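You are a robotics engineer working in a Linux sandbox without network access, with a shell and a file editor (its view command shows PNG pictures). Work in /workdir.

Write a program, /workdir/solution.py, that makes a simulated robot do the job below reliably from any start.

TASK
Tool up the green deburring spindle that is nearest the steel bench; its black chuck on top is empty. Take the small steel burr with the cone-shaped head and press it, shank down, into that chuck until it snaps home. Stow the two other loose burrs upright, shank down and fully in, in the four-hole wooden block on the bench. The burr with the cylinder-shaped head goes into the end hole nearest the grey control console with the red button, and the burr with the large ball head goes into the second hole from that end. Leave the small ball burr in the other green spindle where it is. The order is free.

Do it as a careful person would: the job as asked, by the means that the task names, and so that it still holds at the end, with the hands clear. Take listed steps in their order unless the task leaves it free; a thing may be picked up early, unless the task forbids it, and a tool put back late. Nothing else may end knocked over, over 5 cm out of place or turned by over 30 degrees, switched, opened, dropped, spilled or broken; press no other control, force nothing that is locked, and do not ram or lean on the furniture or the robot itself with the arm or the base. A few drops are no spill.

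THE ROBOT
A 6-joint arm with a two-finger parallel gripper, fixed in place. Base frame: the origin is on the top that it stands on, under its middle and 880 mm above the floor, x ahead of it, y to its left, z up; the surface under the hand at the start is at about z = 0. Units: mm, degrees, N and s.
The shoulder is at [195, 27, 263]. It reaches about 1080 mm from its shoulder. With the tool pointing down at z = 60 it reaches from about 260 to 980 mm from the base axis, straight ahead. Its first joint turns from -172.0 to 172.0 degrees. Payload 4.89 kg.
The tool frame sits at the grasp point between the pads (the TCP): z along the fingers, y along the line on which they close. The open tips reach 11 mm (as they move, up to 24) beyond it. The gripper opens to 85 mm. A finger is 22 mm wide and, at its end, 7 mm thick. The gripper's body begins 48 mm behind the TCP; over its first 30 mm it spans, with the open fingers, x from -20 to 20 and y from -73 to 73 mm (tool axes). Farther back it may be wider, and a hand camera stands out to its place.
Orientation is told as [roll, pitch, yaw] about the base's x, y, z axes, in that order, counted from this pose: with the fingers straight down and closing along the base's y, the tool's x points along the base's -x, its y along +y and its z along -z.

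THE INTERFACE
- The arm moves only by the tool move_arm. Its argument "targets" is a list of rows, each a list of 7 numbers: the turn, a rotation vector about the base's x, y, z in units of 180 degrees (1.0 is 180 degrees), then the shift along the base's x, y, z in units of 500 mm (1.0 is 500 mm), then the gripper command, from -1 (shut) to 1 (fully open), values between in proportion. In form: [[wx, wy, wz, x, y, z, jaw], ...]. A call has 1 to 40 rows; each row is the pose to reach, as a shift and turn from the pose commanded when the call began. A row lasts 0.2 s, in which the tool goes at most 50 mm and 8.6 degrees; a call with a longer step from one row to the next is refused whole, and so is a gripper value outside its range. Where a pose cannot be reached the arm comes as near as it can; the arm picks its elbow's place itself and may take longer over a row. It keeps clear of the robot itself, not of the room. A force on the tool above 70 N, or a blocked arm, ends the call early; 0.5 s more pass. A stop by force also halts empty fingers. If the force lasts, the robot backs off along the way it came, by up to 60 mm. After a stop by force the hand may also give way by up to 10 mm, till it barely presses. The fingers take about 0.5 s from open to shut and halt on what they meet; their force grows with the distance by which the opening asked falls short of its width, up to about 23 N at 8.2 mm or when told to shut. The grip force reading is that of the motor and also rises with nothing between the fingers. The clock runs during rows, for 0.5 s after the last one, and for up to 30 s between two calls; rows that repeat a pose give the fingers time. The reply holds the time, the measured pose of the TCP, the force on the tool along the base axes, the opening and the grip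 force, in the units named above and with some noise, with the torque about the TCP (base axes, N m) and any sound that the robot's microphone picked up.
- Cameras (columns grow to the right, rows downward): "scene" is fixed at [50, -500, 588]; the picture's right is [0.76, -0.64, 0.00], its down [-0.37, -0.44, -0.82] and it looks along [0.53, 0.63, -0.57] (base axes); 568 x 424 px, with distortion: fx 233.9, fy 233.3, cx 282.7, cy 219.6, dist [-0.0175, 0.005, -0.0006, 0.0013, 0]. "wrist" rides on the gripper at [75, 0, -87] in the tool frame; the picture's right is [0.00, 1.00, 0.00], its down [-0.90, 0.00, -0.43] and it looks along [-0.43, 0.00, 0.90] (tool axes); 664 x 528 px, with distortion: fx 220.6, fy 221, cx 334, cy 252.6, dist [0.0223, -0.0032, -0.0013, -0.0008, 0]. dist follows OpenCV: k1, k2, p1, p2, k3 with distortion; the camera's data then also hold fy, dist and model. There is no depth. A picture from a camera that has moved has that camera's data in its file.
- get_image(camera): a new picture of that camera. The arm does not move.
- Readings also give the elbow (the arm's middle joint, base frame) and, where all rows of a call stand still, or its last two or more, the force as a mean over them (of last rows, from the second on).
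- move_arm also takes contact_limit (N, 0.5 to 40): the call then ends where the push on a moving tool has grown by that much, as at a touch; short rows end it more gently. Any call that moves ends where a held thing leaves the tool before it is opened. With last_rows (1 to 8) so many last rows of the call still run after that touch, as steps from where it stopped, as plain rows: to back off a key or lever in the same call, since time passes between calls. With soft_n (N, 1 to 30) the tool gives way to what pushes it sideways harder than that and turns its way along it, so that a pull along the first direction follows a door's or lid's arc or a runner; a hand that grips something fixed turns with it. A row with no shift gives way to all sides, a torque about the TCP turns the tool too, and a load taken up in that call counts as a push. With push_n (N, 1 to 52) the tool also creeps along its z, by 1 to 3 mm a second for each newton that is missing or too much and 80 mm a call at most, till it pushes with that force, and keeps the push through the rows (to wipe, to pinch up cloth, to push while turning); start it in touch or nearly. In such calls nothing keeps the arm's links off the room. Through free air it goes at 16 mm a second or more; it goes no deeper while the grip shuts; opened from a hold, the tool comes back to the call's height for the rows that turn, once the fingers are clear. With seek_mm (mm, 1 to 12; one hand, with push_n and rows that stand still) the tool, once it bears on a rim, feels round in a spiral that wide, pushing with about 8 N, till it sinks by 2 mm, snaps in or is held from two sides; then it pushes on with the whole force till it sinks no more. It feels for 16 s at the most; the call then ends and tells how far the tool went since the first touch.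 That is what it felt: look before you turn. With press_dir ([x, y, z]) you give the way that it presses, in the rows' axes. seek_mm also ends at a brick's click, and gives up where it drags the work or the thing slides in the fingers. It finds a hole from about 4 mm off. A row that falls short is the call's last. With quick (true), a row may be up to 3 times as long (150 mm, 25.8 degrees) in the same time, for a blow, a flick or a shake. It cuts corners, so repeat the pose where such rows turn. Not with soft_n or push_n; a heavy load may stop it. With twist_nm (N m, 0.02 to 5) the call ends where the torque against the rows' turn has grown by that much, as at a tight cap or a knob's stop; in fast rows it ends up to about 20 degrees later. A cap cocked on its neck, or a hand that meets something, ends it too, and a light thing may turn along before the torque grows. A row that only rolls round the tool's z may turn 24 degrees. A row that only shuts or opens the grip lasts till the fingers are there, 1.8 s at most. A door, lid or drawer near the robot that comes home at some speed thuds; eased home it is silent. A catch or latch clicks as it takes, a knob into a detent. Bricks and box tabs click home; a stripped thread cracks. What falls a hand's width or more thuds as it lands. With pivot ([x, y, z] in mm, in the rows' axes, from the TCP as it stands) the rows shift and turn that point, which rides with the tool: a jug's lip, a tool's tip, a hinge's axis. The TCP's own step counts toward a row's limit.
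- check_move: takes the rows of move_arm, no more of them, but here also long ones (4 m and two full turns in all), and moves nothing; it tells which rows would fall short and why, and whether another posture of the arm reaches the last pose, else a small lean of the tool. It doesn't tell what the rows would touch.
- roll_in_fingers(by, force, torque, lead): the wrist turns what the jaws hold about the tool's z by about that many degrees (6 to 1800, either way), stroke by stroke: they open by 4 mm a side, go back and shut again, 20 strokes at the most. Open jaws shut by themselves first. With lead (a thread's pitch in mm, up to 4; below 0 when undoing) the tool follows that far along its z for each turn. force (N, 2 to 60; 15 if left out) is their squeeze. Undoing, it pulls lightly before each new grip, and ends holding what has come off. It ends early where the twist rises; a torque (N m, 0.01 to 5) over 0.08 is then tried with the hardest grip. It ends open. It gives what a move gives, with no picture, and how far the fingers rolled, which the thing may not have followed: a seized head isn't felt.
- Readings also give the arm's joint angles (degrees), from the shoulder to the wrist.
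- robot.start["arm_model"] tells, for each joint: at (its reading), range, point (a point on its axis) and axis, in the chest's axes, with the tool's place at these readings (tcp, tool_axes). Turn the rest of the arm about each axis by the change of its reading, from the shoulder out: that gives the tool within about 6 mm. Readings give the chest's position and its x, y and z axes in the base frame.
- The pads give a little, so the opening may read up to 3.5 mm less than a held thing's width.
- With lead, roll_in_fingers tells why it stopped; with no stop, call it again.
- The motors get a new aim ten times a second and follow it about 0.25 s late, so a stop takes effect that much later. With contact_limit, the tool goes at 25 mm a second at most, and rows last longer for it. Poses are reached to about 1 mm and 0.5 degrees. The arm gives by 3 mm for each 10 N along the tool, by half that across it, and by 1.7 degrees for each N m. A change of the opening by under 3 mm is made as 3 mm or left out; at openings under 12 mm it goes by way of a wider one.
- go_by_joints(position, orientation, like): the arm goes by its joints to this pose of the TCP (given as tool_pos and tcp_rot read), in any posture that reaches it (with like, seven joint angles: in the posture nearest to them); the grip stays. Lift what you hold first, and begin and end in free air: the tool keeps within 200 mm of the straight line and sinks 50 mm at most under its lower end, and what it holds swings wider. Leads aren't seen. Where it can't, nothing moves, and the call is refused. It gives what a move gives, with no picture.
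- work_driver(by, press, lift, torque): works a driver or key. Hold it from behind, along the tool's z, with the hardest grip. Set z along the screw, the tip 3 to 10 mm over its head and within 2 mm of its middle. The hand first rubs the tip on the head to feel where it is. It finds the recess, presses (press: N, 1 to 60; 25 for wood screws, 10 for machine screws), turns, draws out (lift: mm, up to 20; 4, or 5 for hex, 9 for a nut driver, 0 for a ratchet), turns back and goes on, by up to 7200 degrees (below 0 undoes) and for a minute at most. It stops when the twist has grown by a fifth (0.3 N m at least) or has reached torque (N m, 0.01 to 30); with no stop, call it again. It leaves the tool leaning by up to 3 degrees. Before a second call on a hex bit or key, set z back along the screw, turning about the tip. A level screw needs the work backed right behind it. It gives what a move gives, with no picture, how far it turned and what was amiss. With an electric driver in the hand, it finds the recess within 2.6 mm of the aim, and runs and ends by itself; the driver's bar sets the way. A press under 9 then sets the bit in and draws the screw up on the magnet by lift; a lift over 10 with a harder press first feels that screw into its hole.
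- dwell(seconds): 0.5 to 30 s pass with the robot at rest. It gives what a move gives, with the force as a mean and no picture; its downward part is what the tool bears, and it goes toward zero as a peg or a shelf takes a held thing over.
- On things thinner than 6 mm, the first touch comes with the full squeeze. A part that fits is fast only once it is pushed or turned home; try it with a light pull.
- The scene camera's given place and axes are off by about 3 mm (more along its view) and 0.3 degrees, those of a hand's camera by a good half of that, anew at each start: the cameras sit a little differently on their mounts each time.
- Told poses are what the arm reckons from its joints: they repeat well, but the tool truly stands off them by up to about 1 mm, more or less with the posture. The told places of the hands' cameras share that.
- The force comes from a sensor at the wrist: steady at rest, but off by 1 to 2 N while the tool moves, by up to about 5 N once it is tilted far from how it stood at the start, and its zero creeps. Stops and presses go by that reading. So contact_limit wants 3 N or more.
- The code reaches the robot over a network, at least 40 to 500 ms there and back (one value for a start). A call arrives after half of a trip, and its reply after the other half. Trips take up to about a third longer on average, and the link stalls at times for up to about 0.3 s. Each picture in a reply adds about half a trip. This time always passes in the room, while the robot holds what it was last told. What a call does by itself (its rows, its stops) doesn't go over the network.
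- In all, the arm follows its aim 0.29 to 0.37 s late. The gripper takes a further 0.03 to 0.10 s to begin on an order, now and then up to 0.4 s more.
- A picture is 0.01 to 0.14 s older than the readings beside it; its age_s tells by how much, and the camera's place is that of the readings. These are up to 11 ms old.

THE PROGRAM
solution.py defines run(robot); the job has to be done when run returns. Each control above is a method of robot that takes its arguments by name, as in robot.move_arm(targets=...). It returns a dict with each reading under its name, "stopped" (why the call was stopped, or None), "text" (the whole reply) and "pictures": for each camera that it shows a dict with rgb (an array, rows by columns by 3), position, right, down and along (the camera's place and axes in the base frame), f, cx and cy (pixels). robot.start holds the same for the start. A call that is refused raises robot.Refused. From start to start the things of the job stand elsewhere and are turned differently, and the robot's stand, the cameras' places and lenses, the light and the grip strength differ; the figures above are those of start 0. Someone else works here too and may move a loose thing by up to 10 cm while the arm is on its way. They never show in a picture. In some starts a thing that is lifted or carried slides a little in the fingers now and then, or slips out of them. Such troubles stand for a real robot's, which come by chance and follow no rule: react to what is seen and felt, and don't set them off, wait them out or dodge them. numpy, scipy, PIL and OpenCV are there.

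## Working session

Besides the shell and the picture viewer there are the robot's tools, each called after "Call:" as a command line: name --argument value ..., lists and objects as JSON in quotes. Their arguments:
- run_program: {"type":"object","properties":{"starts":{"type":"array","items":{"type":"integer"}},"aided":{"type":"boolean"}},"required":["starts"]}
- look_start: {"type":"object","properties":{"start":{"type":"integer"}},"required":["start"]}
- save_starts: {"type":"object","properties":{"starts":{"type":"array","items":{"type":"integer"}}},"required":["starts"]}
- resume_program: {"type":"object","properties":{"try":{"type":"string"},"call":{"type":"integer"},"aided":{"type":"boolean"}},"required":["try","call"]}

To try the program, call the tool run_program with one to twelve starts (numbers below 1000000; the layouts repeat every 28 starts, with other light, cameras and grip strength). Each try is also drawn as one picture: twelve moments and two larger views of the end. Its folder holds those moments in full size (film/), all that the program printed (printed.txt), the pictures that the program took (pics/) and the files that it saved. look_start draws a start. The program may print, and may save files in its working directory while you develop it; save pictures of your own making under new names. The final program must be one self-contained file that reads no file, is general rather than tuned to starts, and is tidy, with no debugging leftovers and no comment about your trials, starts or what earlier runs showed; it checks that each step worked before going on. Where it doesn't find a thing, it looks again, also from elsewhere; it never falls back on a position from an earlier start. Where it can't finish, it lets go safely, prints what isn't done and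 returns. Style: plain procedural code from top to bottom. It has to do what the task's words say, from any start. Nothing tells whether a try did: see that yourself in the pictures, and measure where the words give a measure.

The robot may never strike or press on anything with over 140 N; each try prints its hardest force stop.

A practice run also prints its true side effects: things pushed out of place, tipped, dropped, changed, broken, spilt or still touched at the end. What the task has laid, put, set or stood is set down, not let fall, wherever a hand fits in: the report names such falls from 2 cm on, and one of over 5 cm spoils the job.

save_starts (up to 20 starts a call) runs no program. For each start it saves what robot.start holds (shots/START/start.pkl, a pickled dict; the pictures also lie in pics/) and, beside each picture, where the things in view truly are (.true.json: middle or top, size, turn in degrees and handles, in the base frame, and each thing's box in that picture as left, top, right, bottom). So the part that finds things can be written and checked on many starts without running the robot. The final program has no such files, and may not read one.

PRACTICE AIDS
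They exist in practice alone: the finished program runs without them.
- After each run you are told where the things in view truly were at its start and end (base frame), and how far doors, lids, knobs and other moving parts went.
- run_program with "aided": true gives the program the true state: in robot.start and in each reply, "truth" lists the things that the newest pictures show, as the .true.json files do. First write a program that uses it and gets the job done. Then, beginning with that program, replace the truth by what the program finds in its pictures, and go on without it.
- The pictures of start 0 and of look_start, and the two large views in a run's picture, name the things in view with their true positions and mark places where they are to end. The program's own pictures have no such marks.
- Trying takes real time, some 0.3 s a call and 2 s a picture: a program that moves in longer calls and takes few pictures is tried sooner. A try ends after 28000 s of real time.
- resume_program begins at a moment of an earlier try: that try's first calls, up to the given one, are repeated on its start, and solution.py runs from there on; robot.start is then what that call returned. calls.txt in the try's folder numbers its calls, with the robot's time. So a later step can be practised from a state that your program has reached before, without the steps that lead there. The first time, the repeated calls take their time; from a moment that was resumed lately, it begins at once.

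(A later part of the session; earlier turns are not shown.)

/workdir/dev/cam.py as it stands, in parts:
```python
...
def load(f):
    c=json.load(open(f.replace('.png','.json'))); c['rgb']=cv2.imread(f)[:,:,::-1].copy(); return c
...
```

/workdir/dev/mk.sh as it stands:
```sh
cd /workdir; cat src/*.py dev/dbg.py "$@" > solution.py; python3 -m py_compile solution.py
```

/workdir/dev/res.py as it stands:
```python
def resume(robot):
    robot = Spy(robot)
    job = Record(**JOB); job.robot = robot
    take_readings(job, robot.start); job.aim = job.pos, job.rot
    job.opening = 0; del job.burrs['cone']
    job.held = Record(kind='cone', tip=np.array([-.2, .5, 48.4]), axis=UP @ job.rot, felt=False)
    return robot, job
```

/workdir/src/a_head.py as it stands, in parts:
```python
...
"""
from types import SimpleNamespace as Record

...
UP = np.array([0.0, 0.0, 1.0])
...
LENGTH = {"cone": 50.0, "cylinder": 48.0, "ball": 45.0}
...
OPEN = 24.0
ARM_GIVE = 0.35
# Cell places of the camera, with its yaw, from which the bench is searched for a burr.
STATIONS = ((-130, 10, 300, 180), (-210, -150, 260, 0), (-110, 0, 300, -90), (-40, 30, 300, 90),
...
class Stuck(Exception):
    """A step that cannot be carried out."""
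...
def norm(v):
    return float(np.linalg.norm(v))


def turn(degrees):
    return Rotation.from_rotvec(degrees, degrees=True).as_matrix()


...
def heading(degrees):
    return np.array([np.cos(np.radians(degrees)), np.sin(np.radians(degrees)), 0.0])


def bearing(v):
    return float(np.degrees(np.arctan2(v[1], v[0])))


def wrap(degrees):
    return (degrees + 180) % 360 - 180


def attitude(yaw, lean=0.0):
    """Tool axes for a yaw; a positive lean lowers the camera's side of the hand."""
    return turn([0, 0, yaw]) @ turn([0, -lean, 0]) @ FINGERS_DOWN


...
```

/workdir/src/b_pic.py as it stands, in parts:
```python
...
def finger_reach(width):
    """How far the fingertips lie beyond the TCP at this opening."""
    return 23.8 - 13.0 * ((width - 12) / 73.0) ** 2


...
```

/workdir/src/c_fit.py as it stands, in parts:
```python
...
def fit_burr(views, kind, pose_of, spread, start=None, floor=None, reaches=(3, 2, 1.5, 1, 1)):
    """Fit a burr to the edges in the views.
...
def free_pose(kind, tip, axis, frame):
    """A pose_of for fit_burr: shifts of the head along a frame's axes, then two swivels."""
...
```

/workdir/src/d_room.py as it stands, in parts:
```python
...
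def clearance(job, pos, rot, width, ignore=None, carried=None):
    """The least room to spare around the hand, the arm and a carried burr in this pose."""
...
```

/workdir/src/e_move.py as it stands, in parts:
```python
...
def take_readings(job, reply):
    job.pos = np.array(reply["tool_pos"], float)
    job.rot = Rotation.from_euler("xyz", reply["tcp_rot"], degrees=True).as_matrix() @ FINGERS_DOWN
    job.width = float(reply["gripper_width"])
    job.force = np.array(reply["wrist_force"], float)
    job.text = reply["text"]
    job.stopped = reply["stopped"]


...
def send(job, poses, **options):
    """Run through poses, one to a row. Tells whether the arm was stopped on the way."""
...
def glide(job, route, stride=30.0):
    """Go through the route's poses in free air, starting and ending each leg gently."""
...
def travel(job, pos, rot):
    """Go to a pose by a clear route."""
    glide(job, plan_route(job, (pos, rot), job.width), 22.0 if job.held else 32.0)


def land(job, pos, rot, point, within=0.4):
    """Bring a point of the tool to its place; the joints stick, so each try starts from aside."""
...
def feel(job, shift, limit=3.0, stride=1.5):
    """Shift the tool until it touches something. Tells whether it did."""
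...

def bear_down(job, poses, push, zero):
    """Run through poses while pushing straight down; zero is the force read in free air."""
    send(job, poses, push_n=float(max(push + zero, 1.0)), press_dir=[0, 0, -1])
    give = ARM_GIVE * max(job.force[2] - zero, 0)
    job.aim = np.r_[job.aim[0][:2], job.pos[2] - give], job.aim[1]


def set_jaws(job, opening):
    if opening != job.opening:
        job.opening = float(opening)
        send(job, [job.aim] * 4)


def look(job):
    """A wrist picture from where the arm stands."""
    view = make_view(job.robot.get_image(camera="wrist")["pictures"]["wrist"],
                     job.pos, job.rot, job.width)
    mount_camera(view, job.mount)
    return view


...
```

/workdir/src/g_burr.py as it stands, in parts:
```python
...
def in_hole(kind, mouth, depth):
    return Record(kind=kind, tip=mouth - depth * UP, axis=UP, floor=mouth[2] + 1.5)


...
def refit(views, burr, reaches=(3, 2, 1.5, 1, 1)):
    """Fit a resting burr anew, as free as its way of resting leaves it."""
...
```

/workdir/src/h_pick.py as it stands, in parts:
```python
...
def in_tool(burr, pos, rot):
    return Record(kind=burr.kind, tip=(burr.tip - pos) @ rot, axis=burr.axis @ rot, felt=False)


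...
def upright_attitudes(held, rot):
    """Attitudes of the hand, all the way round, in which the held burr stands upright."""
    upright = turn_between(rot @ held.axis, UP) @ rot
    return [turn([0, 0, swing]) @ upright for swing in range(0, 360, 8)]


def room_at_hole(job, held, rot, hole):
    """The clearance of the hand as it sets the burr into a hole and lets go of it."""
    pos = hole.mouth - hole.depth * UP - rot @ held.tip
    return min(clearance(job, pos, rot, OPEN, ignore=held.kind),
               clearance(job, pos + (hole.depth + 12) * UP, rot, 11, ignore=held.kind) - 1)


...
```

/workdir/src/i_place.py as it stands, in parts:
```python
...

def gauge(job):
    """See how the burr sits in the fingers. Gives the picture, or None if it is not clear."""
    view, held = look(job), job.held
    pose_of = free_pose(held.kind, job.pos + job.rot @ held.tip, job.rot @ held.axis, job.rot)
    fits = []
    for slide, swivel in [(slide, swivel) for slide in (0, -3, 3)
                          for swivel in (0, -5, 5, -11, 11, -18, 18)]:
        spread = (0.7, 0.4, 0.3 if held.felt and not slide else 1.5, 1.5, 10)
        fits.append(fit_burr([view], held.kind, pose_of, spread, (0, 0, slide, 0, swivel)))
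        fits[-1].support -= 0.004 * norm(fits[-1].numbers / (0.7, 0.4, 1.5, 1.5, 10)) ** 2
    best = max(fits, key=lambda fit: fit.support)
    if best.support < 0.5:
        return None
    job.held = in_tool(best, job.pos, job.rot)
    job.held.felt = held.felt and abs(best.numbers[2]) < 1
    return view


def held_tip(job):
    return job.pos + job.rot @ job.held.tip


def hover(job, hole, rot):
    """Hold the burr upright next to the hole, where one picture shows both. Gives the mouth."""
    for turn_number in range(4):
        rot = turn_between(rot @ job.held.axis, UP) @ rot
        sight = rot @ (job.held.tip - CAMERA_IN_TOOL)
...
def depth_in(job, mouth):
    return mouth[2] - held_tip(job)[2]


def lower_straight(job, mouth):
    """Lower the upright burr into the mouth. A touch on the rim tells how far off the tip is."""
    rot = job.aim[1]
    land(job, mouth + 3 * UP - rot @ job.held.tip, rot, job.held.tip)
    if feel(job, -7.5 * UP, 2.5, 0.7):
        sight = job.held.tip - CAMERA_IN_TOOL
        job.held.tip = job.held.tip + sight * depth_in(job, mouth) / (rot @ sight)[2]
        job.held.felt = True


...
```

```bash
cd /workdir; cat > dev/m6.py <<'EOF'
QUIET = True
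def nudge(job, shift):
    send(job, [(job.aim[0] + shift, job.aim[1])] * 3)
def tilt_in(job, mouth, rot, side, lean=14, back=1.3, fore=0.8, push=3.5):
    def pose(tip, tilt):
        tilted = turn(tilt * np.cross(UP, side)) @ rot
        return tip - tilted @ job.held.tip, tilted
    F = np.column_stack([side, np.cross(UP, side), UP]); log = []
    def note(): log.append('%.1f %.1f %.1f|%.1f' % (*((held_tip(job) - mouth) @ F), job.force[2] - zero))
    glide(job, [(job.aim[0] + 4 * UP, job.aim[1])], 10.0)
    land(job, *pose(mouth - back * side + 2 * UP, lean), job.held.tip, 0.35)
    nudge(job, 0); zero = job.force[2]
    for _ in range(14):
        nudge(job, -0.35 * UP)
        if job.force[2] - zero > 0.9: break
    note()
    for _ in range(12):
        miss = mouth + fore * side - held_tip(job)
        if miss @ side < 0: break
        nudge(job, 0.45 * side + 0.25 * UP * (job.force[2] - zero > 1.5))
    note()
    for _ in range(10):
        if job.force[2] - zero > 2.2: break
        nudge(job, -0.45 * UP)
    note()
    tip = job.aim[0] + job.aim[1] @ job.held.tip
    tip0 = tip.copy(); tip1 = np.r_[(mouth + .5 * side)[:2], tip[2]]
    poses = [pose(tip0 + share * (tip1 - tip0), lean * (1 - share)) for share in np.linspace(0, 1, 12)]
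    bear_down(job, poses + poses[-1:] * 3, push, zero)
    note()
    return ' ; '.join(log)
def run(robot):
    robot, job = resume(robot)
    hole = Record(mouth=np.array([428.2, -44.2, 281.6]), depth=17.2, radius=3.0, berth=17)
    r = attitude(-150)
    for kw in (dict(lean=14), dict(lean=10)):
        for a, b in ((0, 0), (0, .5), (0, -.5), (.5, 0), (-.5, 0), (0, .9), (0, -.9)):
            mouth = hover(job, hole, r); r = job.aim[1]
            sg = 1 if job.held.axis[0] < 0 else -1
            side = -heading(-150) * sg; lat = np.cross(UP, side)
            ax = np.degrees(job.held.axis[:2])
            lower_straight(job, mouth); d0 = depth_in(job, mouth)
            if d0 > 2: glide(job, [(job.aim[0] + d0 * UP, job.aim[1])], 8.)
            t = tilt_in(job, mouth + a * side + b * lat, r, side, **kw)
            d = depth_in(job, mouth)
            print(f'{sg:2d}', ax.round(), 'S' * int(d0 > 2), t)
            glide(job, [(job.aim[0] + (8 + d) * UP, job.aim[1])], 8.)
EOF
dev/mk.sh dev/job012.py dev/res.py dev/m6.py
```

```text
(no output)
```

Call:
resume_program --try "012_start0" --call 37 --aided true

```text
start 0: the program ran to its end; ended at 659 s after 394 calls; force stops 0; side effects: burr cone is still touched; picture: runs/023_start0/film.png
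truly, at the start (base frame, mm): near spindle chuck middle [428.0, -44.0, 273.0], turned to 0.0 degrees (shut 0.0, open 360.0); cylinder burr middle [189.0, -300.0, 4.0], turned -90.0 degrees; fourth burr hole top [270.0, -369.0, 8.0], turned -90.0 degrees; large ball burr middle [178.0, -267.0, 23.0], turned 109.0 degrees; third burr hole top [270.0, -333.0, 8.0], turned -90.0 degrees; near spindle switch middle [219.0, -465.0, 110.0], turned to 0.0 degrees (shut 0.0, open 80.0); far spindle switch middle [219.0, -540.0, 110.0], turned to 0.0 degrees (shut 0.0, open 80.0); near brush switch middle [219.0, -615.0, 110.0], turned to 0.0 degrees (shut 0.0, open 80.0); console emergency stop button middle [300.0, -750.0, 250.0], slid to 0.0 (shut 0.0, open 6.0); cone burr middle [270.0, -261.0, 33.0], turned -90.0 degrees; far brush switch middle [219.0, -690.0, 110.0], turned to 0.0 degrees (shut 0.0, open 80.0); near spindle nose middle [428.0, -44.0, 204.0], turned to 0.0 degrees (shut -4.0, open 4.0)
truly, at the end (base frame, mm): near spindle chuck middle [428.0, -44.0, 273.0], turned to -4.7 degrees (shut 0.0, open 360.0); cylinder burr middle [189.0, -300.0, 4.0], turned -90.0 degrees; fourth burr hole top [270.0, -369.0, 8.0], turned -90.0 degrees; large ball burr middle [178.0, -267.0, 23.0], turned 109.0 degrees; third burr hole top [270.0, -333.0, 8.0], turned -90.0 degrees; cone burr middle [427.0, -44.0, 314.0], turned -79.0 degrees; near spindle nose middle [428.0, -44.0, 204.0], turned to -0.0 degrees (shut -4.0, open 4.0); far spindle chuck middle [780.0, -35.0, 267.0], turned to 0.0 degrees (shut 0.0, open 360.0); far spindle nose middle [780.0, -35.0, 201.0], turned to 0.0 degrees (shut -4.0, open 4.0)
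truly, parts that move: near spindle chuck turns from 0 (shut) to 360 (open) degrees: 0 at the start, -5.5 to 1.8 on the way, -4.7 at the end; near spindle switch turns from 0 (shut) to 80 (open) degrees: 0 at the start, 0 to 0 on the way, 0 at the end; far spindle switch turns from 0 (shut) to 80 (open) degrees: 0 at the start, 0 to 0 on the way, 0 at the end; near brush switch turns from 0 (shut) to 80 (open) degrees: 0 at the start, 0 to 0 on the way, 0 at the end; console emergency stop button slides from 0 (shut) to 6 (open) mm: 0 at the start, 0 to 0 on the way, 0 at the end; far brush switch turns from 0 (shut) to 80 (open) degrees: 0 at the start, 0 to 0 on the way, 0 at the end; near spindle nose turns from -4 (shut) to 4 (open) degrees: 0 at the start, -0.3 to 0.3 on the way, -0 at the end; far spindle chuck turns from 0 (shut) to 360 (open) degrees: 0 at the start, 0 to 0 on the way, 0 at the end
-1 [ 0. -1.]  -1.1 0.8 0.2|1.6 ; 1.2 0.3 0.1|0.4 ; 1.5 -0.2 -1.1|2.9 ; 1.4 0.5 -0.5|4.2
 1 [-4. -1.]  -0.8 0.5 0.6|1.2 ; 1.6 0.1 0.7|-0.3 ; 1.8 -0.1 0.6|2.3 ; 0.2 -0.1 0.0|2.6
 1 [-4. -1.]  -1.1 -0.1 0.2|2.7 ; 0.9 -0.2 -0.0|0.0 ; 1.1 -0.2 -0.1|2.4 ; 0.4 -0.0 -0.2|2.6
 1 [-1. -1.]  -1.0 0.3 -0.8|1.3 ; 1.5 -0.2 -1.0|0.5 ; 1.3 -0.2 -1.2|2.8 ; 0.8 -0.2 -5.1|1.6
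-1 [ 1. -1.]  -1.4 -0.2 0.1|2.6 ; 1.5 -0.0 -0.0|-0.6 ; 1.6 0.1 -1.0|2.5 ; 0.6 0.1 -5.9|0.4
-1 [ 1. -6.]  -2.0 0.5 0.8|2.3 ; 2.2 -0.4 0.6|0.5 ; 2.1 -0.2 0.5|2.9 ; 0.3 -0.2 -0.1|3.4
-1 [ 3. -8.]  -1.6 0.1 0.4|3.2 ; 2.0 -0.8 0.1|0.2 ; 1.5 -0.7 -1.2|3.0 ; 0.6 -0.6 -3.3|2.9
-1 [  2. -11.]  -1.6 0.7 0.2|3.1 ; 1.3 0.3 -0.1|0.4 ; 1.1 -0.0 -1.4|3.1 ; 0.5 -0.4 -7.8|0.8
-1 [  1. -12.]  -1.4 0.2 0.0|2.7 ; 1.4 -0.2 0.1|-0.1 ; 1.3 -0.1 0.1|2.8 ; 1.0 0.2 -6.0|1.7
-1 [  1. -12.]  -1.3 0.0 0.3|1.9 ; 1.3 0.3 0.1|0.0 ; 1.2 0.1 -1.3|3.0 ; 0.8 0.3 -7.4|0.8
-1 [  1. -12.]  -1.2 -0.1 -0.1|2.8 ; 1.1 0.1 -0.2|-0.1 ; 0.6 -0.0 -1.0|2.3 ; 0.5 -0.0 -4.1|4.7
 1 [ -1. -13.]  -1.4 0.1 0.2|2.3 ; 1.0 0.2 -0.0|0.2 ; 0.8 -0.0 -1.2|2.7 ; 0.9 -0.0 -7.7|0.3
-1 [  0. -13.]  -1.1 0.2 0.0|2.9 ; 1.2 -0.3 -0.2|0.3 ; 1.0 -0.2 -1.4|2.8 ; 0.3 -0.5 -8.9|-0.3
-1 [  1. -13.]  -1.2 0.2 0.5|3.2 ; 1.2 -0.1 0.4|1.3 ; 1.1 0.2 0.3|3.7 ; 0.9 0.2 -0.0|4.1
```

```bash
cd /workdir; cat > dev/m6.py <<'EOF'
QUIET = True
def nudge(job, shift):
    send(job, [(job.aim[0] + shift, job.aim[1])] * 3)
def tilt_in(job, mouth, rot, side, lean=14, lean2=None, back=1.3, fore=0.8, push=3.5):
    def pose(tip, tilt):
        tilted = turn(tilt * np.cross(UP, side)) @ rot
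        return tip - tilted @ job.held.tip, tilted
    F = np.column_stack([side, np.cross(UP, side), UP]); log = []
    def note(): log.append((held_tip(job) - mouth) @ F)
    glide(job, [(job.aim[0] + 4 * UP, job.aim[1])], 10.0)
    land(job, *pose(mouth - back * side + 2 * UP, lean), job.held.tip, 0.35)
    nudge(job, 0); zero = job.force[2]
    for _ in range(14):
        nudge(job, -0.35 * UP)
        if job.force[2] - zero > 0.9: break
    note()
    for _ in range(12):
        miss = mouth + fore * side - held_tip(job)
        if miss @ side < 0: break
        nudge(job, 0.45 * side + 0.25 * UP * (job.force[2] - zero > 1.5))
    if lean2:
        for _ in range(10):
            if job.force[2] - zero > 0.8: break
            nudge(job, -0.35 * UP)
        tip = job.aim[0] + job.aim[1] @ job.held.tip
        send(job, [pose(tip, t) for t in np.linspace(lean, lean2, 5)]); lean = lean2
    for _ in range(10):
        if job.force[2] - zero > 2.2: break
        nudge(job, -0.45 * UP)
    note()
    tip = job.aim[0] + job.aim[1] @ job.held.tip
    tip0 = tip.copy(); tip1 = np.r_[(mouth + .5 * side)[:2], tip[2]]
    poses = [pose(tip0 + share * (tip1 - tip0), lean * (1 - share)) for share in np.linspace(0, 1, 12)]
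    bear_down(job, poses + poses[-1:] * 3, push, zero)
    return log
def run(robot):
    robot, job = resume(robot)
    hole = Record(mouth=np.array([428.2, -44.2, 281.6]), depth=17.2, radius=3.0, berth=17)
    r = attitude(-150)
    res = {}
    for a, b in ((0, 0), (0, .4), (0, -.4), (.5, 0), (-.5, 0), (0, .8), (0, -.8), (.4, .6), (-.4, -.6), (0, 0)):
        for kw in (dict(lean=10), dict(lean=20, lean2=10, back=1.6), dict(lean=14, back=1.8), dict(lean=7)):
            mouth = hover(job, hole, r); r = job.aim[1]
            sg = 1 if job.held.axis[0] < 0 else -1
            side = -heading(-150) * sg; lat = np.cross(UP, side)
            ax = np.degrees(job.held.axis[:2])
            lower_straight(job, mouth); d0 = depth_in(job, mouth)
            if d0 > 2: glide(job, [(job.aim[0] + d0 * UP, job.aim[1])], 8.)
            t = tilt_in(job, mouth + a * side + b * lat, r, side, **kw)
            d = depth_in(job, mouth)
            res.setdefault(str(kw), []).append(f'{ax[1]:.0f}{"S" * int(d0 > 2)} y{t[0][1] + b:.1f} z{t[0][2]:.1f} {t[1][2]:.1f} >{d:.0f}')
            glide(job, [(job.aim[0] + (8 + d) * UP, job.aim[1])], 8.)
    for k, v in res.items(): print(k, ' | '.join(v))
EOF
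dev/mk.sh dev/job012.py dev/res.py dev/m6.py
```

```text
(no output)
```

Call:
resume_program --try "012_start0" --call 37 --aided true

```text
start 0: the program ran to its end; ended at 1757 s after 1146 calls; force stops 0; side effects: burr cone is still touched; picture: runs/024_start0/film.png
truly, at the start (base frame, mm): near spindle chuck middle [428.0, -44.0, 273.0], turned to 0.0 degrees (shut 0.0, open 360.0); cylinder burr middle [189.0, -300.0, 4.0], turned -90.0 degrees; fourth burr hole top [270.0, -369.0, 8.0], turned -90.0 degrees; large ball burr middle [178.0, -267.0, 23.0], turned 109.0 degrees; third burr hole top [270.0, -333.0, 8.0], turned -90.0 degrees; near spindle switch middle [219.0, -465.0, 110.0], turned to 0.0 degrees (shut 0.0, open 80.0); far spindle switch middle [219.0, -540.0, 110.0], turned to 0.0 degrees (shut 0.0, open 80.0); near brush switch middle [219.0, -615.0, 110.0], turned to 0.0 degrees (shut 0.0, open 80.0); console emergency stop button middle [300.0, -750.0, 250.0], slid to 0.0 (shut 0.0, open 6.0); cone burr middle [270.0, -261.0, 33.0], turned -90.0 degrees; far brush switch middle [219.0, -690.0, 110.0], turned to 0.0 degrees (shut 0.0, open 80.0); near spindle nose middle [428.0, -44.0, 204.0], turned to 0.0 degrees (shut -4.0, open 4.0)
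truly, at the end (base frame, mm): near spindle chuck middle [428.0, -45.0, 273.0], turned to -6.4 degrees (shut 0.0, open 360.0); cylinder burr middle [189.0, -300.0, 4.0], turned -90.0 degrees; fourth burr hole top [270.0, -369.0, 8.0], turned -90.0 degrees; large ball burr middle [178.0, -267.0, 23.0], turned 109.0 degrees; third burr hole top [270.0, -333.0, 8.0], turned -90.0 degrees; cone burr middle [428.0, -44.0, 313.0], turned -78.0 degrees; near spindle nose middle [428.0, -45.0, 204.0], turned to 0.0 degrees (shut -4.0, open 4.0); far spindle chuck middle [780.0, -35.0, 267.0], turned to 0.0 degrees (shut 0.0, open 360.0); far spindle nose middle [780.0, -35.0, 201.0], turned to 0.0 degrees (shut -4.0, open 4.0)
truly, parts that move: near spindle chuck turns from 0 (shut) to 360 (open) degrees: 0 at the start, -14.3 to 5.7 on the way, -6.4 at the end; near spindle switch turns from 0 (shut) to 80 (open) degrees: 0 at the start, 0 to 0 on the way, 0 at the end; far spindle switch turns from 0 (shut) to 80 (open) degrees: 0 at the start, 0 to 0 on the way, 0 at the end; near brush switch turns from 0 (shut) to 80 (open) degrees: 0 at the start, 0 to 0 on the way, 0 at the end; console emergency stop button slides from 0 (shut) to 6 (open) mm: 0 at the start, 0 to 0 on the way, 0 at the end; far brush switch turns from 0 (shut) to 80 (open) degrees: 0 at the start, 0 to 0 on the way, 0 at the end; near spindle nose turns from -4 (shut) to 4 (open) degrees: 0 at the start, -0.4 to 0.5 on the way, 0 at the end; far spindle chuck turns from 0 (shut) to 360 (open) degrees: 0 at the start, 0 to 0 on the way, 0 at the end
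{'lean': 10} -1 y-0.2 z0.1 0.5 >-0 | -2 y0.5 z0.4 -1.3 >5 | -2S y-0.8 z0.6 -1.1 >8 | -5 y0.1 z0.4 0.4 >-0 | -12 y0.3 z0.3 -1.1 >7 | -13 y0.9 z0.4 -1.0 >8 | -13 y-0.9 z0.1 -0.0 >0 | -13 y1.7 z0.5 0.6 >-0 | -13 y-0.7 z0.3 -1.2 >5 | -13 y0.2 z1.2 -0.3 >7
{'lean': 20, 'lean2': 10, 'back': 1.6} -1 y-0.2 z0.3 -1.3 >7 | -2 y0.5 z0.1 -1.5 >4 | -2 y-0.4 z0.1 -1.4 >0 | -12 y-0.3 z0.2 -1.3 >0 | -13 y0.3 z0.3 -1.3 >8 | -13 y0.8 z0.3 0.5 >6 | -13 y-0.7 z0.7 0.3 >-0 | -13 y0.5 z0.4 -1.2 >5 | -13 y-0.8 z0.6 -0.2 >-0 | -13 y-0.0 z0.3 -0.9 >7
{'lean': 14, 'back': 1.8} -1 y-0.3 z0.1 -1.2 >0 | -1 y0.4 z0.2 -1.4 >5 | -3 y-1.0 z0.6 0.1 >0 | -12 y-0.1 z-0.2 -1.2 >1 | -13 y0.4 z0.2 -1.2 >7 | -13 y0.7 z0.6 -1.1 >0 | -13S y-0.9 z0.8 1.1 >-0 | -13 y0.3 z0.1 -1.0 >0 | -13 y-0.9 z0.2 -1.4 >5 | -14 y-0.2 z0.5 -0.7 >0
{'lean': 7} -1 y0.3 z-0.1 -1.9 >9 | -2 y0.5 z0.2 -1.8 >9 | -4 y-0.2 z0.2 -1.7 >9 | -12 y0.1 z0.0 -1.5 >5 | -13 y-0.1 z0.2 -0.1 >-0 | -13 y1.1 z0.1 -1.5 >9 | -14 y-0.3 z0.4 0.5 >-0 | -13 y0.7 z0.3 0.3 >-0 | -12 y-0.4 z0.1 -1.6 >7 | -13 y0.0 z-0.3 -2.0 >5
```

```bash
cd /workdir; python3 - <<'EOF'
s=open('dev/m6.py').read()
a=s.index('    if lean2:'); b=s.index('def run')
s=s[:a]+'''    for _ in range(10):
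        if job.force[2] - zero > 2.2: break
        nudge(job, -0.45 * UP)
    note()
    tip = job.aim[0] + job.aim[1] @ job.held.tip
    poses = [pose(tip - share * (lean2 * side + 0.6 * UP) - share ** 2 * 2 * UP, lean * (1 - share)) for share in np.linspace(0, 1, 12)]
    send(job, poses + poses[-1:] * 3)
    note(); log.append(job.force[2] - zero)
    feel(job, -4 * UP, 3.0, 1.0)
    return log
'''+s[b:]
s=s.replace("(dict(lean=10), dict(lean=20, lean2=10, back=1.6), dict(lean=14, back=1.8), dict(lean=7))","(dict(lean=14, back=1.8, lean2=0), dict(lean=14, back=1.8, lean2=1), dict(lean=17, back=2.2, lean2=.5))")
s=s.replace("{t[1][2]:.1f} >","{t[1][2]:.1f} {t[2][2]:.1f}/{t[3]:.0f}N >")
open('dev/m6.py','w').write(s)
EOF
dev/mk.sh dev/job012.py dev/res.py dev/m6.py
```

```text
(no output)
```

Call:
resume_program --try "012_start0" --call 37 --aided true

```text
start 0: the program crashed; ended at 274 s after 132 calls; force stops 0; side effects: burr cone is still touched; picture: runs/025_start0/film.png
truly, at the start (base frame, mm): near spindle chuck middle [428.0, -44.0, 273.0], turned to 0.0 degrees (shut 0.0, open 360.0); cylinder burr middle [189.0, -300.0, 4.0], turned -90.0 degrees; fourth burr hole top [270.0, -369.0, 8.0], turned -90.0 degrees; large ball burr middle [178.0, -267.0, 23.0], turned 109.0 degrees; third burr hole top [270.0, -333.0, 8.0], turned -90.0 degrees; near spindle switch middle [219.0, -465.0, 110.0], turned to 0.0 degrees (shut 0.0, open 80.0); far spindle switch middle [219.0, -540.0, 110.0], turned to 0.0 degrees (shut 0.0, open 80.0); near brush switch middle [219.0, -615.0, 110.0], turned to 0.0 degrees (shut 0.0, open 80.0); console emergency stop button middle [300.0, -750.0, 250.0], slid to 0.0 (shut 0.0, open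 6.0); cone burr middle [270.0, -261.0, 33.0], turned -90.0 degrees; far brush switch middle [219.0, -690.0, 110.0], turned to 0.0 degrees (shut 0.0, open 80.0); near spindle nose middle [428.0, -44.0, 204.0], turned to 0.0 degrees (shut -4.0, open 4.0)
truly, at the end (base frame, mm): near spindle chuck middle [428.0, -44.0, 273.0], turned to -20.3 degrees (shut 0.0, open 360.0); cylinder burr middle [189.0, -300.0, 4.0], turned -90.0 degrees; fourth burr hole top [270.0, -369.0, 8.0], turned -90.0 degrees; large ball burr middle [178.0, -267.0, 23.0], turned 109.0 degrees; third burr hole top [270.0, -333.0, 8.0], turned -90.0 degrees; cone burr middle [420.0, -49.0, 321.0], turned -79.0 degrees; near spindle nose middle [428.0, -44.0, 204.0], turned to -0.0 degrees (shut -4.0, open 4.0); far spindle chuck middle [780.0, -35.0, 267.0], turned to 0.0 degrees (shut 0.0, open 360.0); far spindle nose middle [780.0, -35.0, 201.0], turned to 0.0 degrees (shut -4.0, open 4.0)
truly, parts that move: near spindle chuck turns from 0 (shut) to 360 (open) degrees: 0 at the start, -20.3 to 1.4 on the way, -20.3 at the end; near spindle switch turns from 0 (shut) to 80 (open) degrees: 0 at the start, 0 to 0 on the way, 0 at the end; far spindle switch turns from 0 (shut) to 80 (open) degrees: 0 at the start, 0 to 0 on the way, 0 at the end; near brush switch turns from 0 (shut) to 80 (open) degrees: 0 at the start, 0 to 0 on the way, 0 at the end; console emergency stop button slides from 0 (shut) to 6 (open) mm: 0 at the start, 0 to 0 on the way, 0 at the end; far brush switch turns from 0 (shut) to 80 (open) degrees: 0 at the start, 0 to 0 on the way, 0 at the end; near spindle nose turns from -4 (shut) to 4 (open) degrees: 0 at the start, -0.2 to 0.3 on the way, -0 at the end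; far spindle chuck turns from 0 (shut) to 360 (open) degrees: 0 at the start, 0 to 0 on the way, 0 at the end
Traceback (most recent call last):
  File "solution.py", line 1417, in run
    lower_straight(job, mouth); d0 = depth_in(job, mouth)
    ~~~~~~~~~~~~~~^^^^^^^^^^^^
  File "solution.py", line 1236, in lower_straight
    land(job, mouth + 3 * UP - rot @ job.held.tip, rot, job.held.tip)
              ~~~~~~^~~~~~~~
TypeError: unsupported operand type(s) for +: 'NoneType' and 'float'
```

```bash
cd /workdir; python3 - <<'EOF'
s=open('src/i_place.py').read()
a=s.index('def gauge'); b=s.index('def held_tip')
s=s[:a]+'''def gauge(job):
    """See how the burr sits in the fingers. Gives the picture, or None if it is not clear."""
    view, held = look(job), job.held
    moved = free_pose(held.kind, held_tip(job), job.rot @ held.axis, job.rot)
    fits = []
    for slides, sways, swivels in (((0, -3, 3), (0,), (0, -5, 5, -11, 11)),
                                   ((0, -3, 3, -7, 7), (0, -6, 6, -12, 12), (0, -8, 8, -16, 16, -25, 25))):
        for slide, sway, swivel in product(slides, sways, swivels):
            tip, axis = moved([0, 0, 0, sway, swivel])
            pose_of = free_pose(held.kind, tip - slide * axis, axis, job.rot)
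            spread = (0.7, 0.4, 0.3 if held.felt and not slide else 1.5, 2, 6)
            fit = fit_burr([view], held.kind, pose_of, spread)
            change = (fit.numbers + (0, 0, slide, sway, swivel)) / (0.7, 0.4, 2, 6, 10)
            fits.append((fit.support - 0.004 * norm(change) ** 2, abs(fit.numbers[2] + slide), fit))
        merit, slid, best = max(fits, key=lambda fit: fit[0])
        if merit > 0.7:
            break
    if merit < 0.45:
        return None
    job.held = in_tool(best, job.pos, job.rot)
    job.held.felt = held.felt and slid < 1
    job.held.merit = merit
    return view


'''+s[b:]
open('src/i_place.py','w').write(s)
s=open('src/a_head.py').read()
s=s.replace("from types import","from itertools import product\nfrom types import")
open('src/a_head.py','w').write(s)
s=open('dev/m6.py').read()
s=s.replace("f'{ax[1]:.0f}{","f'{job.held.merit:.2f} {ax[1]:.0f}{")
s=s.replace("            mouth = hover(job, hole, r); r = job.aim[1]\n","            mouth = hover(job, hole, r); r = job.aim[1]\n            if mouth is None: print('none', robot.n); break\n")
open('dev/m6.py','w').write(s)
EOF
dev/mk.sh dev/job012.py dev/res.py dev/m6.py; python3 -c "
import json;d=json.load(open([f for f in __import__('glob').glob('shots/0/**/*scene.true.json',recursive=True)][0]))
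print([t['name'] for t in (d if isinstance(d,list) else d['things'])])"
```

```text
['near spindle chuck', 'cylinder burr', 'fourth burr hole', 'large ball burr', 'third burr hole', 'near spindle switch', 'far spindle switch', 'near brush switch', 'console emergency stop button', 'cone burr', 'far brush switch', 'near spindle nose']
```

Call:
resume_program --try "012_start0" --call 37 --aided true

```text
start 0: the program ran to its end; ended at 1412 s after 926 calls; force stops 0; side effects: burr cone is still touched; picture: runs/026_start0/film.png
truly, at the start (base frame, mm): near spindle chuck middle [428.0, -44.0, 273.0], turned to 0.0 degrees (shut 0.0, open 360.0); cylinder burr middle [189.0, -300.0, 4.0], turned -90.0 degrees; fourth burr hole top [270.0, -369.0, 8.0], turned -90.0 degrees; large ball burr middle [178.0, -267.0, 23.0], turned 109.0 degrees; third burr hole top [270.0, -333.0, 8.0], turned -90.0 degrees; near spindle switch middle [219.0, -465.0, 110.0], turned to 0.0 degrees (shut 0.0, open 80.0); far spindle switch middle [219.0, -540.0, 110.0], turned to 0.0 degrees (shut 0.0, open 80.0); near brush switch middle [219.0, -615.0, 110.0], turned to 0.0 degrees (shut 0.0, open 80.0); console emergency stop button middle [300.0, -750.0, 250.0], slid to 0.0 (shut 0.0, open 6.0); cone burr middle [270.0, -261.0, 33.0], turned -90.0 degrees; far brush switch middle [219.0, -690.0, 110.0], turned to 0.0 degrees (shut 0.0, open 80.0); near spindle nose middle [428.0, -44.0, 204.0], turned to 0.0 degrees (shut -4.0, open 4.0)
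truly, at the end (base frame, mm): near spindle chuck middle [428.0, -44.0, 273.0], turned to 6.3 degrees (shut 0.0, open 360.0); cylinder burr middle [189.0, -300.0, 4.0], turned -90.0 degrees; fourth burr hole top [270.0, -369.0, 8.0], turned -90.0 degrees; large ball burr middle [178.0, -267.0, 23.0], turned 109.0 degrees; third burr hole top [270.0, -333.0, 8.0], turned -90.0 degrees; cone burr middle [427.0, -44.0, 315.0], turned -78.0 degrees; near spindle nose middle [428.0, -44.0, 204.0], turned to -0.0 degrees (shut -4.0, open 4.0); far spindle chuck middle [780.0, -35.0, 267.0], turned to 0.0 degrees (shut 0.0, open 360.0); far spindle nose middle [780.0, -35.0, 201.0], turned to 0.0 degrees (shut -4.0, open 4.0)
truly, parts that move: near spindle chuck turns from 0 (shut) to 360 (open) degrees: 0 at the start, -3.1 to 6.6 on the way, 6.3 at the end; near spindle switch turns from 0 (shut) to 80 (open) degrees: 0 at the start, 0 to 0 on the way, 0 at the end; far spindle switch turns from 0 (shut) to 80 (open) degrees: 0 at the start, 0 to 0 on the way, 0 at the end; near brush switch turns from 0 (shut) to 80 (open) degrees: 0 at the start, 0 to 0 on the way, 0 at the end; console emergency stop button slides from 0 (shut) to 6 (open) mm: 0 at the start, 0 to 0 on the way, 0 at the end; far brush switch turns from 0 (shut) to 80 (open) degrees: 0 at the start, 0 to 0 on the way, 0 at the end; near spindle nose turns from -4 (shut) to 4 (open) degrees: 0 at the start, -0.4 to 0.3 on the way, -0 at the end; far spindle chuck turns from 0 (shut) to 360 (open) degrees: 0 at the start, 0 to 0 on the way, 0 at the end
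{'lean': 14, 'back': 1.8, 'lean2': 0} 0.96 -1 y0.3 z0.3 -0.9 -0.6/12N >2 | 0.93 2 y0.6 z0.2 -1.0 -4.6/0N >5 | 0.93 4 y-0.0 z0.2 -1.1 -2.7/4N >3 | 0.91 12 y-0.3 z0.3 -1.2 -3.0/4N >3 | 0.91 11 y-0.2 z0.3 -1.1 -4.0/-0N >8 | 0.91 12 y1.2 z0.3 0.6 -0.0/8N >-0 | 0.91 12 y-0.6 z0.6 -0.8 -3.4/4N >4 | 0.91 11 y0.5 z0.6 0.6 -2.9/0N >5 | 0.88 12 y-0.5 z0.5 -1.0 -4.5/2N >5 | 0.90 12 y0.3 z1.4 1.4 1.4/8N >-1
{'lean': 14, 'back': 1.8, 'lean2': 1} 0.97 1 y-0.3 z0.0 -1.0 -4.6/-1N >8 | 0.95 3 y0.1 z0.1 -1.7 -3.4/6N >5 | 0.78 5 y-0.6 z0.2 0.1 -0.4/7N >0 | 0.91 11 y-0.1 z-0.2 -1.5 -4.1/1N >4 | 0.89 11 y0.0 z0.7 0.1 -3.6/0N >7 | 0.92 12 y0.6 z0.4 0.5 0.2/7N >-0 | 0.91 11 y-0.8 z0.2 0.5 0.0/8N >-0 | 0.90 11 y0.6 z0.2 -1.2 -5.6/-0N >7 | 0.93 11 y-0.4 z0.4 -0.9 -4.1/0N >7 | 0.88 13 y0.4 z0.1 -0.9 -4.1/1N >8
{'lean': 17, 'back': 2.2, 'lean2': 0.5} 0.95 2 y-0.0 z0.4 -1.1 -3.0/4N >3 | 0.92 4 y0.2 z0.3 -1.2 -4.8/0N >6 | 0.89 10 y-0.3 z0.6 0.8 0.1/7N >0 | 0.92 11 y0.2 z-0.2 -1.4 -4.8/0N >7 | 0.90 11 y0.3 z0.2 -0.5 -0.2/9N >0 | 0.91 12 y0.7 z0.5 0.5 0.2/8N >-0 | 0.92 12 y-1.0 z0.6 -1.0 -3.6/2N >4 | 0.91 12 y0.3 z0.5 0.4 -0.3/8N >0 | 0.93 12 y-0.5 z0.2 -0.8 -4.4/-0N >8 | 0.87 13 y-0.3 z0.5 -1.0 -3.6/1N >6
```

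```bash
cd /workdir; python3 - <<'EOF'
s=open('src/i_place.py').read()
a=s.index('def tilt_in')
s=s[:a].replace("    job.held.merit = merit\n","")+'''def tilt_in(job, mouth, side):
    """Dip the edge of the tilted tip into the mouth, slide it to the far wall and stand it up."""
    rot = job.aim[1]

    def pose(tip, tilt):
        tilted = turn(tilt * np.cross(UP, side)) @ rot
        return tip - tilted @ job.held.tip, tilted
    if clearance(job, *pose(mouth - 2 * UP, TILT), job.width) < 1:
        return
    glide(job, [(job.aim[0] + 4 * UP, rot)], 10.0)
    land(job, *pose(mouth - 1.8 * side + 2 * UP, TILT), job.held.tip, 0.35)
    zero = force_at_rest(job)[2]
    settle(job, zero + 0.9)
    for _ in range(12):
        if (held_tip(job) - mouth) @ side > 0.8:
            break
        # The tip only slides while it barely presses.
        push = job.force[2] - zero
        nudge(job, 0.45 * side + (0.25 if push > 1.5 else -0.1 if push < 0.3 else 0) * UP)
    settle(job, zero + 2.2)
    tip = job.aim[0] + job.aim[1] @ job.held.tip
    poses = [pose(tip - share * (side + 0.6 * UP + 1.5 * share * UP), TILT * (1 - share))
             for share in np.linspace(0, 1, 12)]
    send(job, poses + poses[-1:] * 3)
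    feel(job, -4 * UP, 3.0, 1.0)


def sink(job, hole, mouth, free):
    """Guide a shank that has entered down to the bottom, giving way to what pushes it aside."""
    for _ in range(5):
        aside = (force_at_rest(job) - free) * [1, 1, 0]
        nudge(job, 0.6 * aside / max(norm(aside), 1.0) + 0.3 * max(job.force[2] - free[2], 0) * UP)
        touched = feel(job, -(hole.depth + 3 - depth_in(job, mouth)) * UP, 4.0, 1.0)
        if not touched or depth_in(job, mouth) > hole.depth - 1.5:
            return


def stands_in(job, hole, mouth):
    """Whether a picture shows the held burr's shank in the hole."""
    burr = refit([look(job)], in_hole(job.held.kind, mouth, depth_in(job, mouth)))
    return burr.support > 0.45 and norm((burr.tip + hole.depth * burr.axis - mouth)[:2]) < 2.5


def insert(job, hole):
    """Bring the held burr's shank into the hole, as far as it goes under a light push."""
    tried = []
    for attempt in range(10):
        choices = []
        for rot in upright_attitudes(job.held, job.rot):
            yaw = bearing(rot[:, 1]) - 90
            merit = min(room_at_hole(job, job.held, rot, hole), 8)
            if merit > 0:
                merit -= 0.03 * abs(wrap(yaw - hole.yaw))
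                choices.append((merit - sum(abs(wrap(yaw - other)) < 20 for other in tried), yaw, rot))
        if not choices:
            break
        _, yaw, rot = max(choices, key=lambda choice: choice[0])
        tried.append(yaw)
        mouth = hover(job, hole, rot)
        if mouth is None:
            continue
        free = force_at_rest(job)
        lower_straight(job, mouth)
        if abs(depth_in(job, mouth)) < 2:
            # Tilting swivels the burr a little, so the sides take turns.
            tilt_in(job, mouth, heading(yaw + 180 * attempt + 180))
        if depth_in(job, mouth) > 2:
            sink(job, hole, mouth, free)
            if depth_in(job, mouth) > 8 and stands_in(job, hole, mouth):
                return in_hole(job.held.kind, mouth, min(depth_in(job, mouth), hole.depth))
        glide(job, [(job.aim[0] + (depth_in(job, mouth) + 12) * UP, job.aim[1])], 8.0)
    raise Stuck(f"the {job.held.kind} burr did not go into its hole")


def press(job, kind, hole, most):
    """Push a burr down with the end of one finger, until it snaps or the push is the most."""
    top = job.burrs[kind].tip + LENGTH[kind] * UP
    point = np.array([0, 3.5, finger_reach(0)])
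    rot = max((attitude(hole.yaw + swing) for swing in (0, 30, -30, 60, -60, 90, -90, 180)),
              key=lambda rot: min(clearance(job, top - rot @ point, rot, 0, ignore=kind), 8))
    travel(job, top + 16 * UP - rot @ point, rot)
    set_jaws(job, 0)
    land(job, top + 6 * UP - rot @ point, rot, point, 0.6)
    zero = force_at_rest(job)[2]
    feel(job, -(hole.depth + 6) * UP, 3.0, 1.0)
    for _ in range(25):
        if job.force[2] - zero > most or job.snapped and kind == "cone":
            break
        nudge(job, -UP)
    glide(job, [(np.r_[job.aim[0][:2], top[2] + point[2] + 25], rot)], 10.0)
'''
s=s.replace("    if feel(job, -7.5 * UP, 2.5, 0.7):\n","    if feel(job, -7.5 * UP, 2.5, 0.7) and depth_in(job, mouth) < 2:\n")
open('src/i_place.py','w').write(s)

s=open('src/e_move.py').read()
a=s.index('def bear_down'); b=s.index('def set_jaws')
s=s[:a]+'''def nudge(job, shift):
    """A small shift, after which the force is read at rest."""
    send(job, [(job.aim[0] + shift, job.aim[1])] * 3)


def force_at_rest(job):
    nudge(job, 0)
    return job.force


def settle(job, upward):
    """Step down until the upward force on the tool has reached this reading."""
    for _ in range(14):
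        if job.force[2] < upward:
            nudge(job, -0.4 * UP)


'''+s[b:]
s=s.replace('''    job.text = reply["text"]
''','''    job.snapped = job.snapped or "snap" in reply["text"]
''')
open('src/e_move.py','w').write(s)
s=open('src/a_head.py').read()
s=s.replace("ARM_GIVE = 0.35\n","TILT = 14.0\n")
open('src/a_head.py','w').write(s)
EOF
grep -rh -i "snap" runs/01[2-9]*/printed.txt | head -5; grep -n -i "snap" runs/*/calls.txt | head -3; python3 -c "
import pickle;d=pickle.load(open('shots/0/start.pkl','rb'));print(d['text']);print(list(d))"
```

```text
top 18 34 tip [430.6 -47.5 337.5] F [-0.8 -0.6 18.1] w 0.0 ['mean force: [-0.6, -0.28, 16.68]', 'heard: snap'] [429.0, -45.0, 289.0] 0 [263.0, 314.0] 0.0
time: 0.0
tool_pos: [276.6, -404.8, 416.9]
tcp_rot: [-0.1, 0.0, 0.0]
wrist_force: [0.0, 0.0, 0.0]
wrist_torque: [0.0, 0.0, 0.0]
gripper_width: 85.1
gripper_force: 0.1
joint angles: [-78.8, -7.1, 0.0, 100.9, 93.9, 90.0, -78.8]
elbow: [57.0, 52.9, 685.1]
chest position: [-0.1, -0.0, 263.0]
chest axes: [[1.0, 0.0, 0.0], [0.0, 1.0, 0.0], [0.0, 0.0, 1.0]]
['stopped', 'text', 'time', 'tool_pos', 'tcp_rot', 'wrist_force', 'wrist_torque', 'gripper_width', 'gripper_force', 'joint angles', 'elbow', 'chest position', 'chest axes', 'pictures', 'arm_model']
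```

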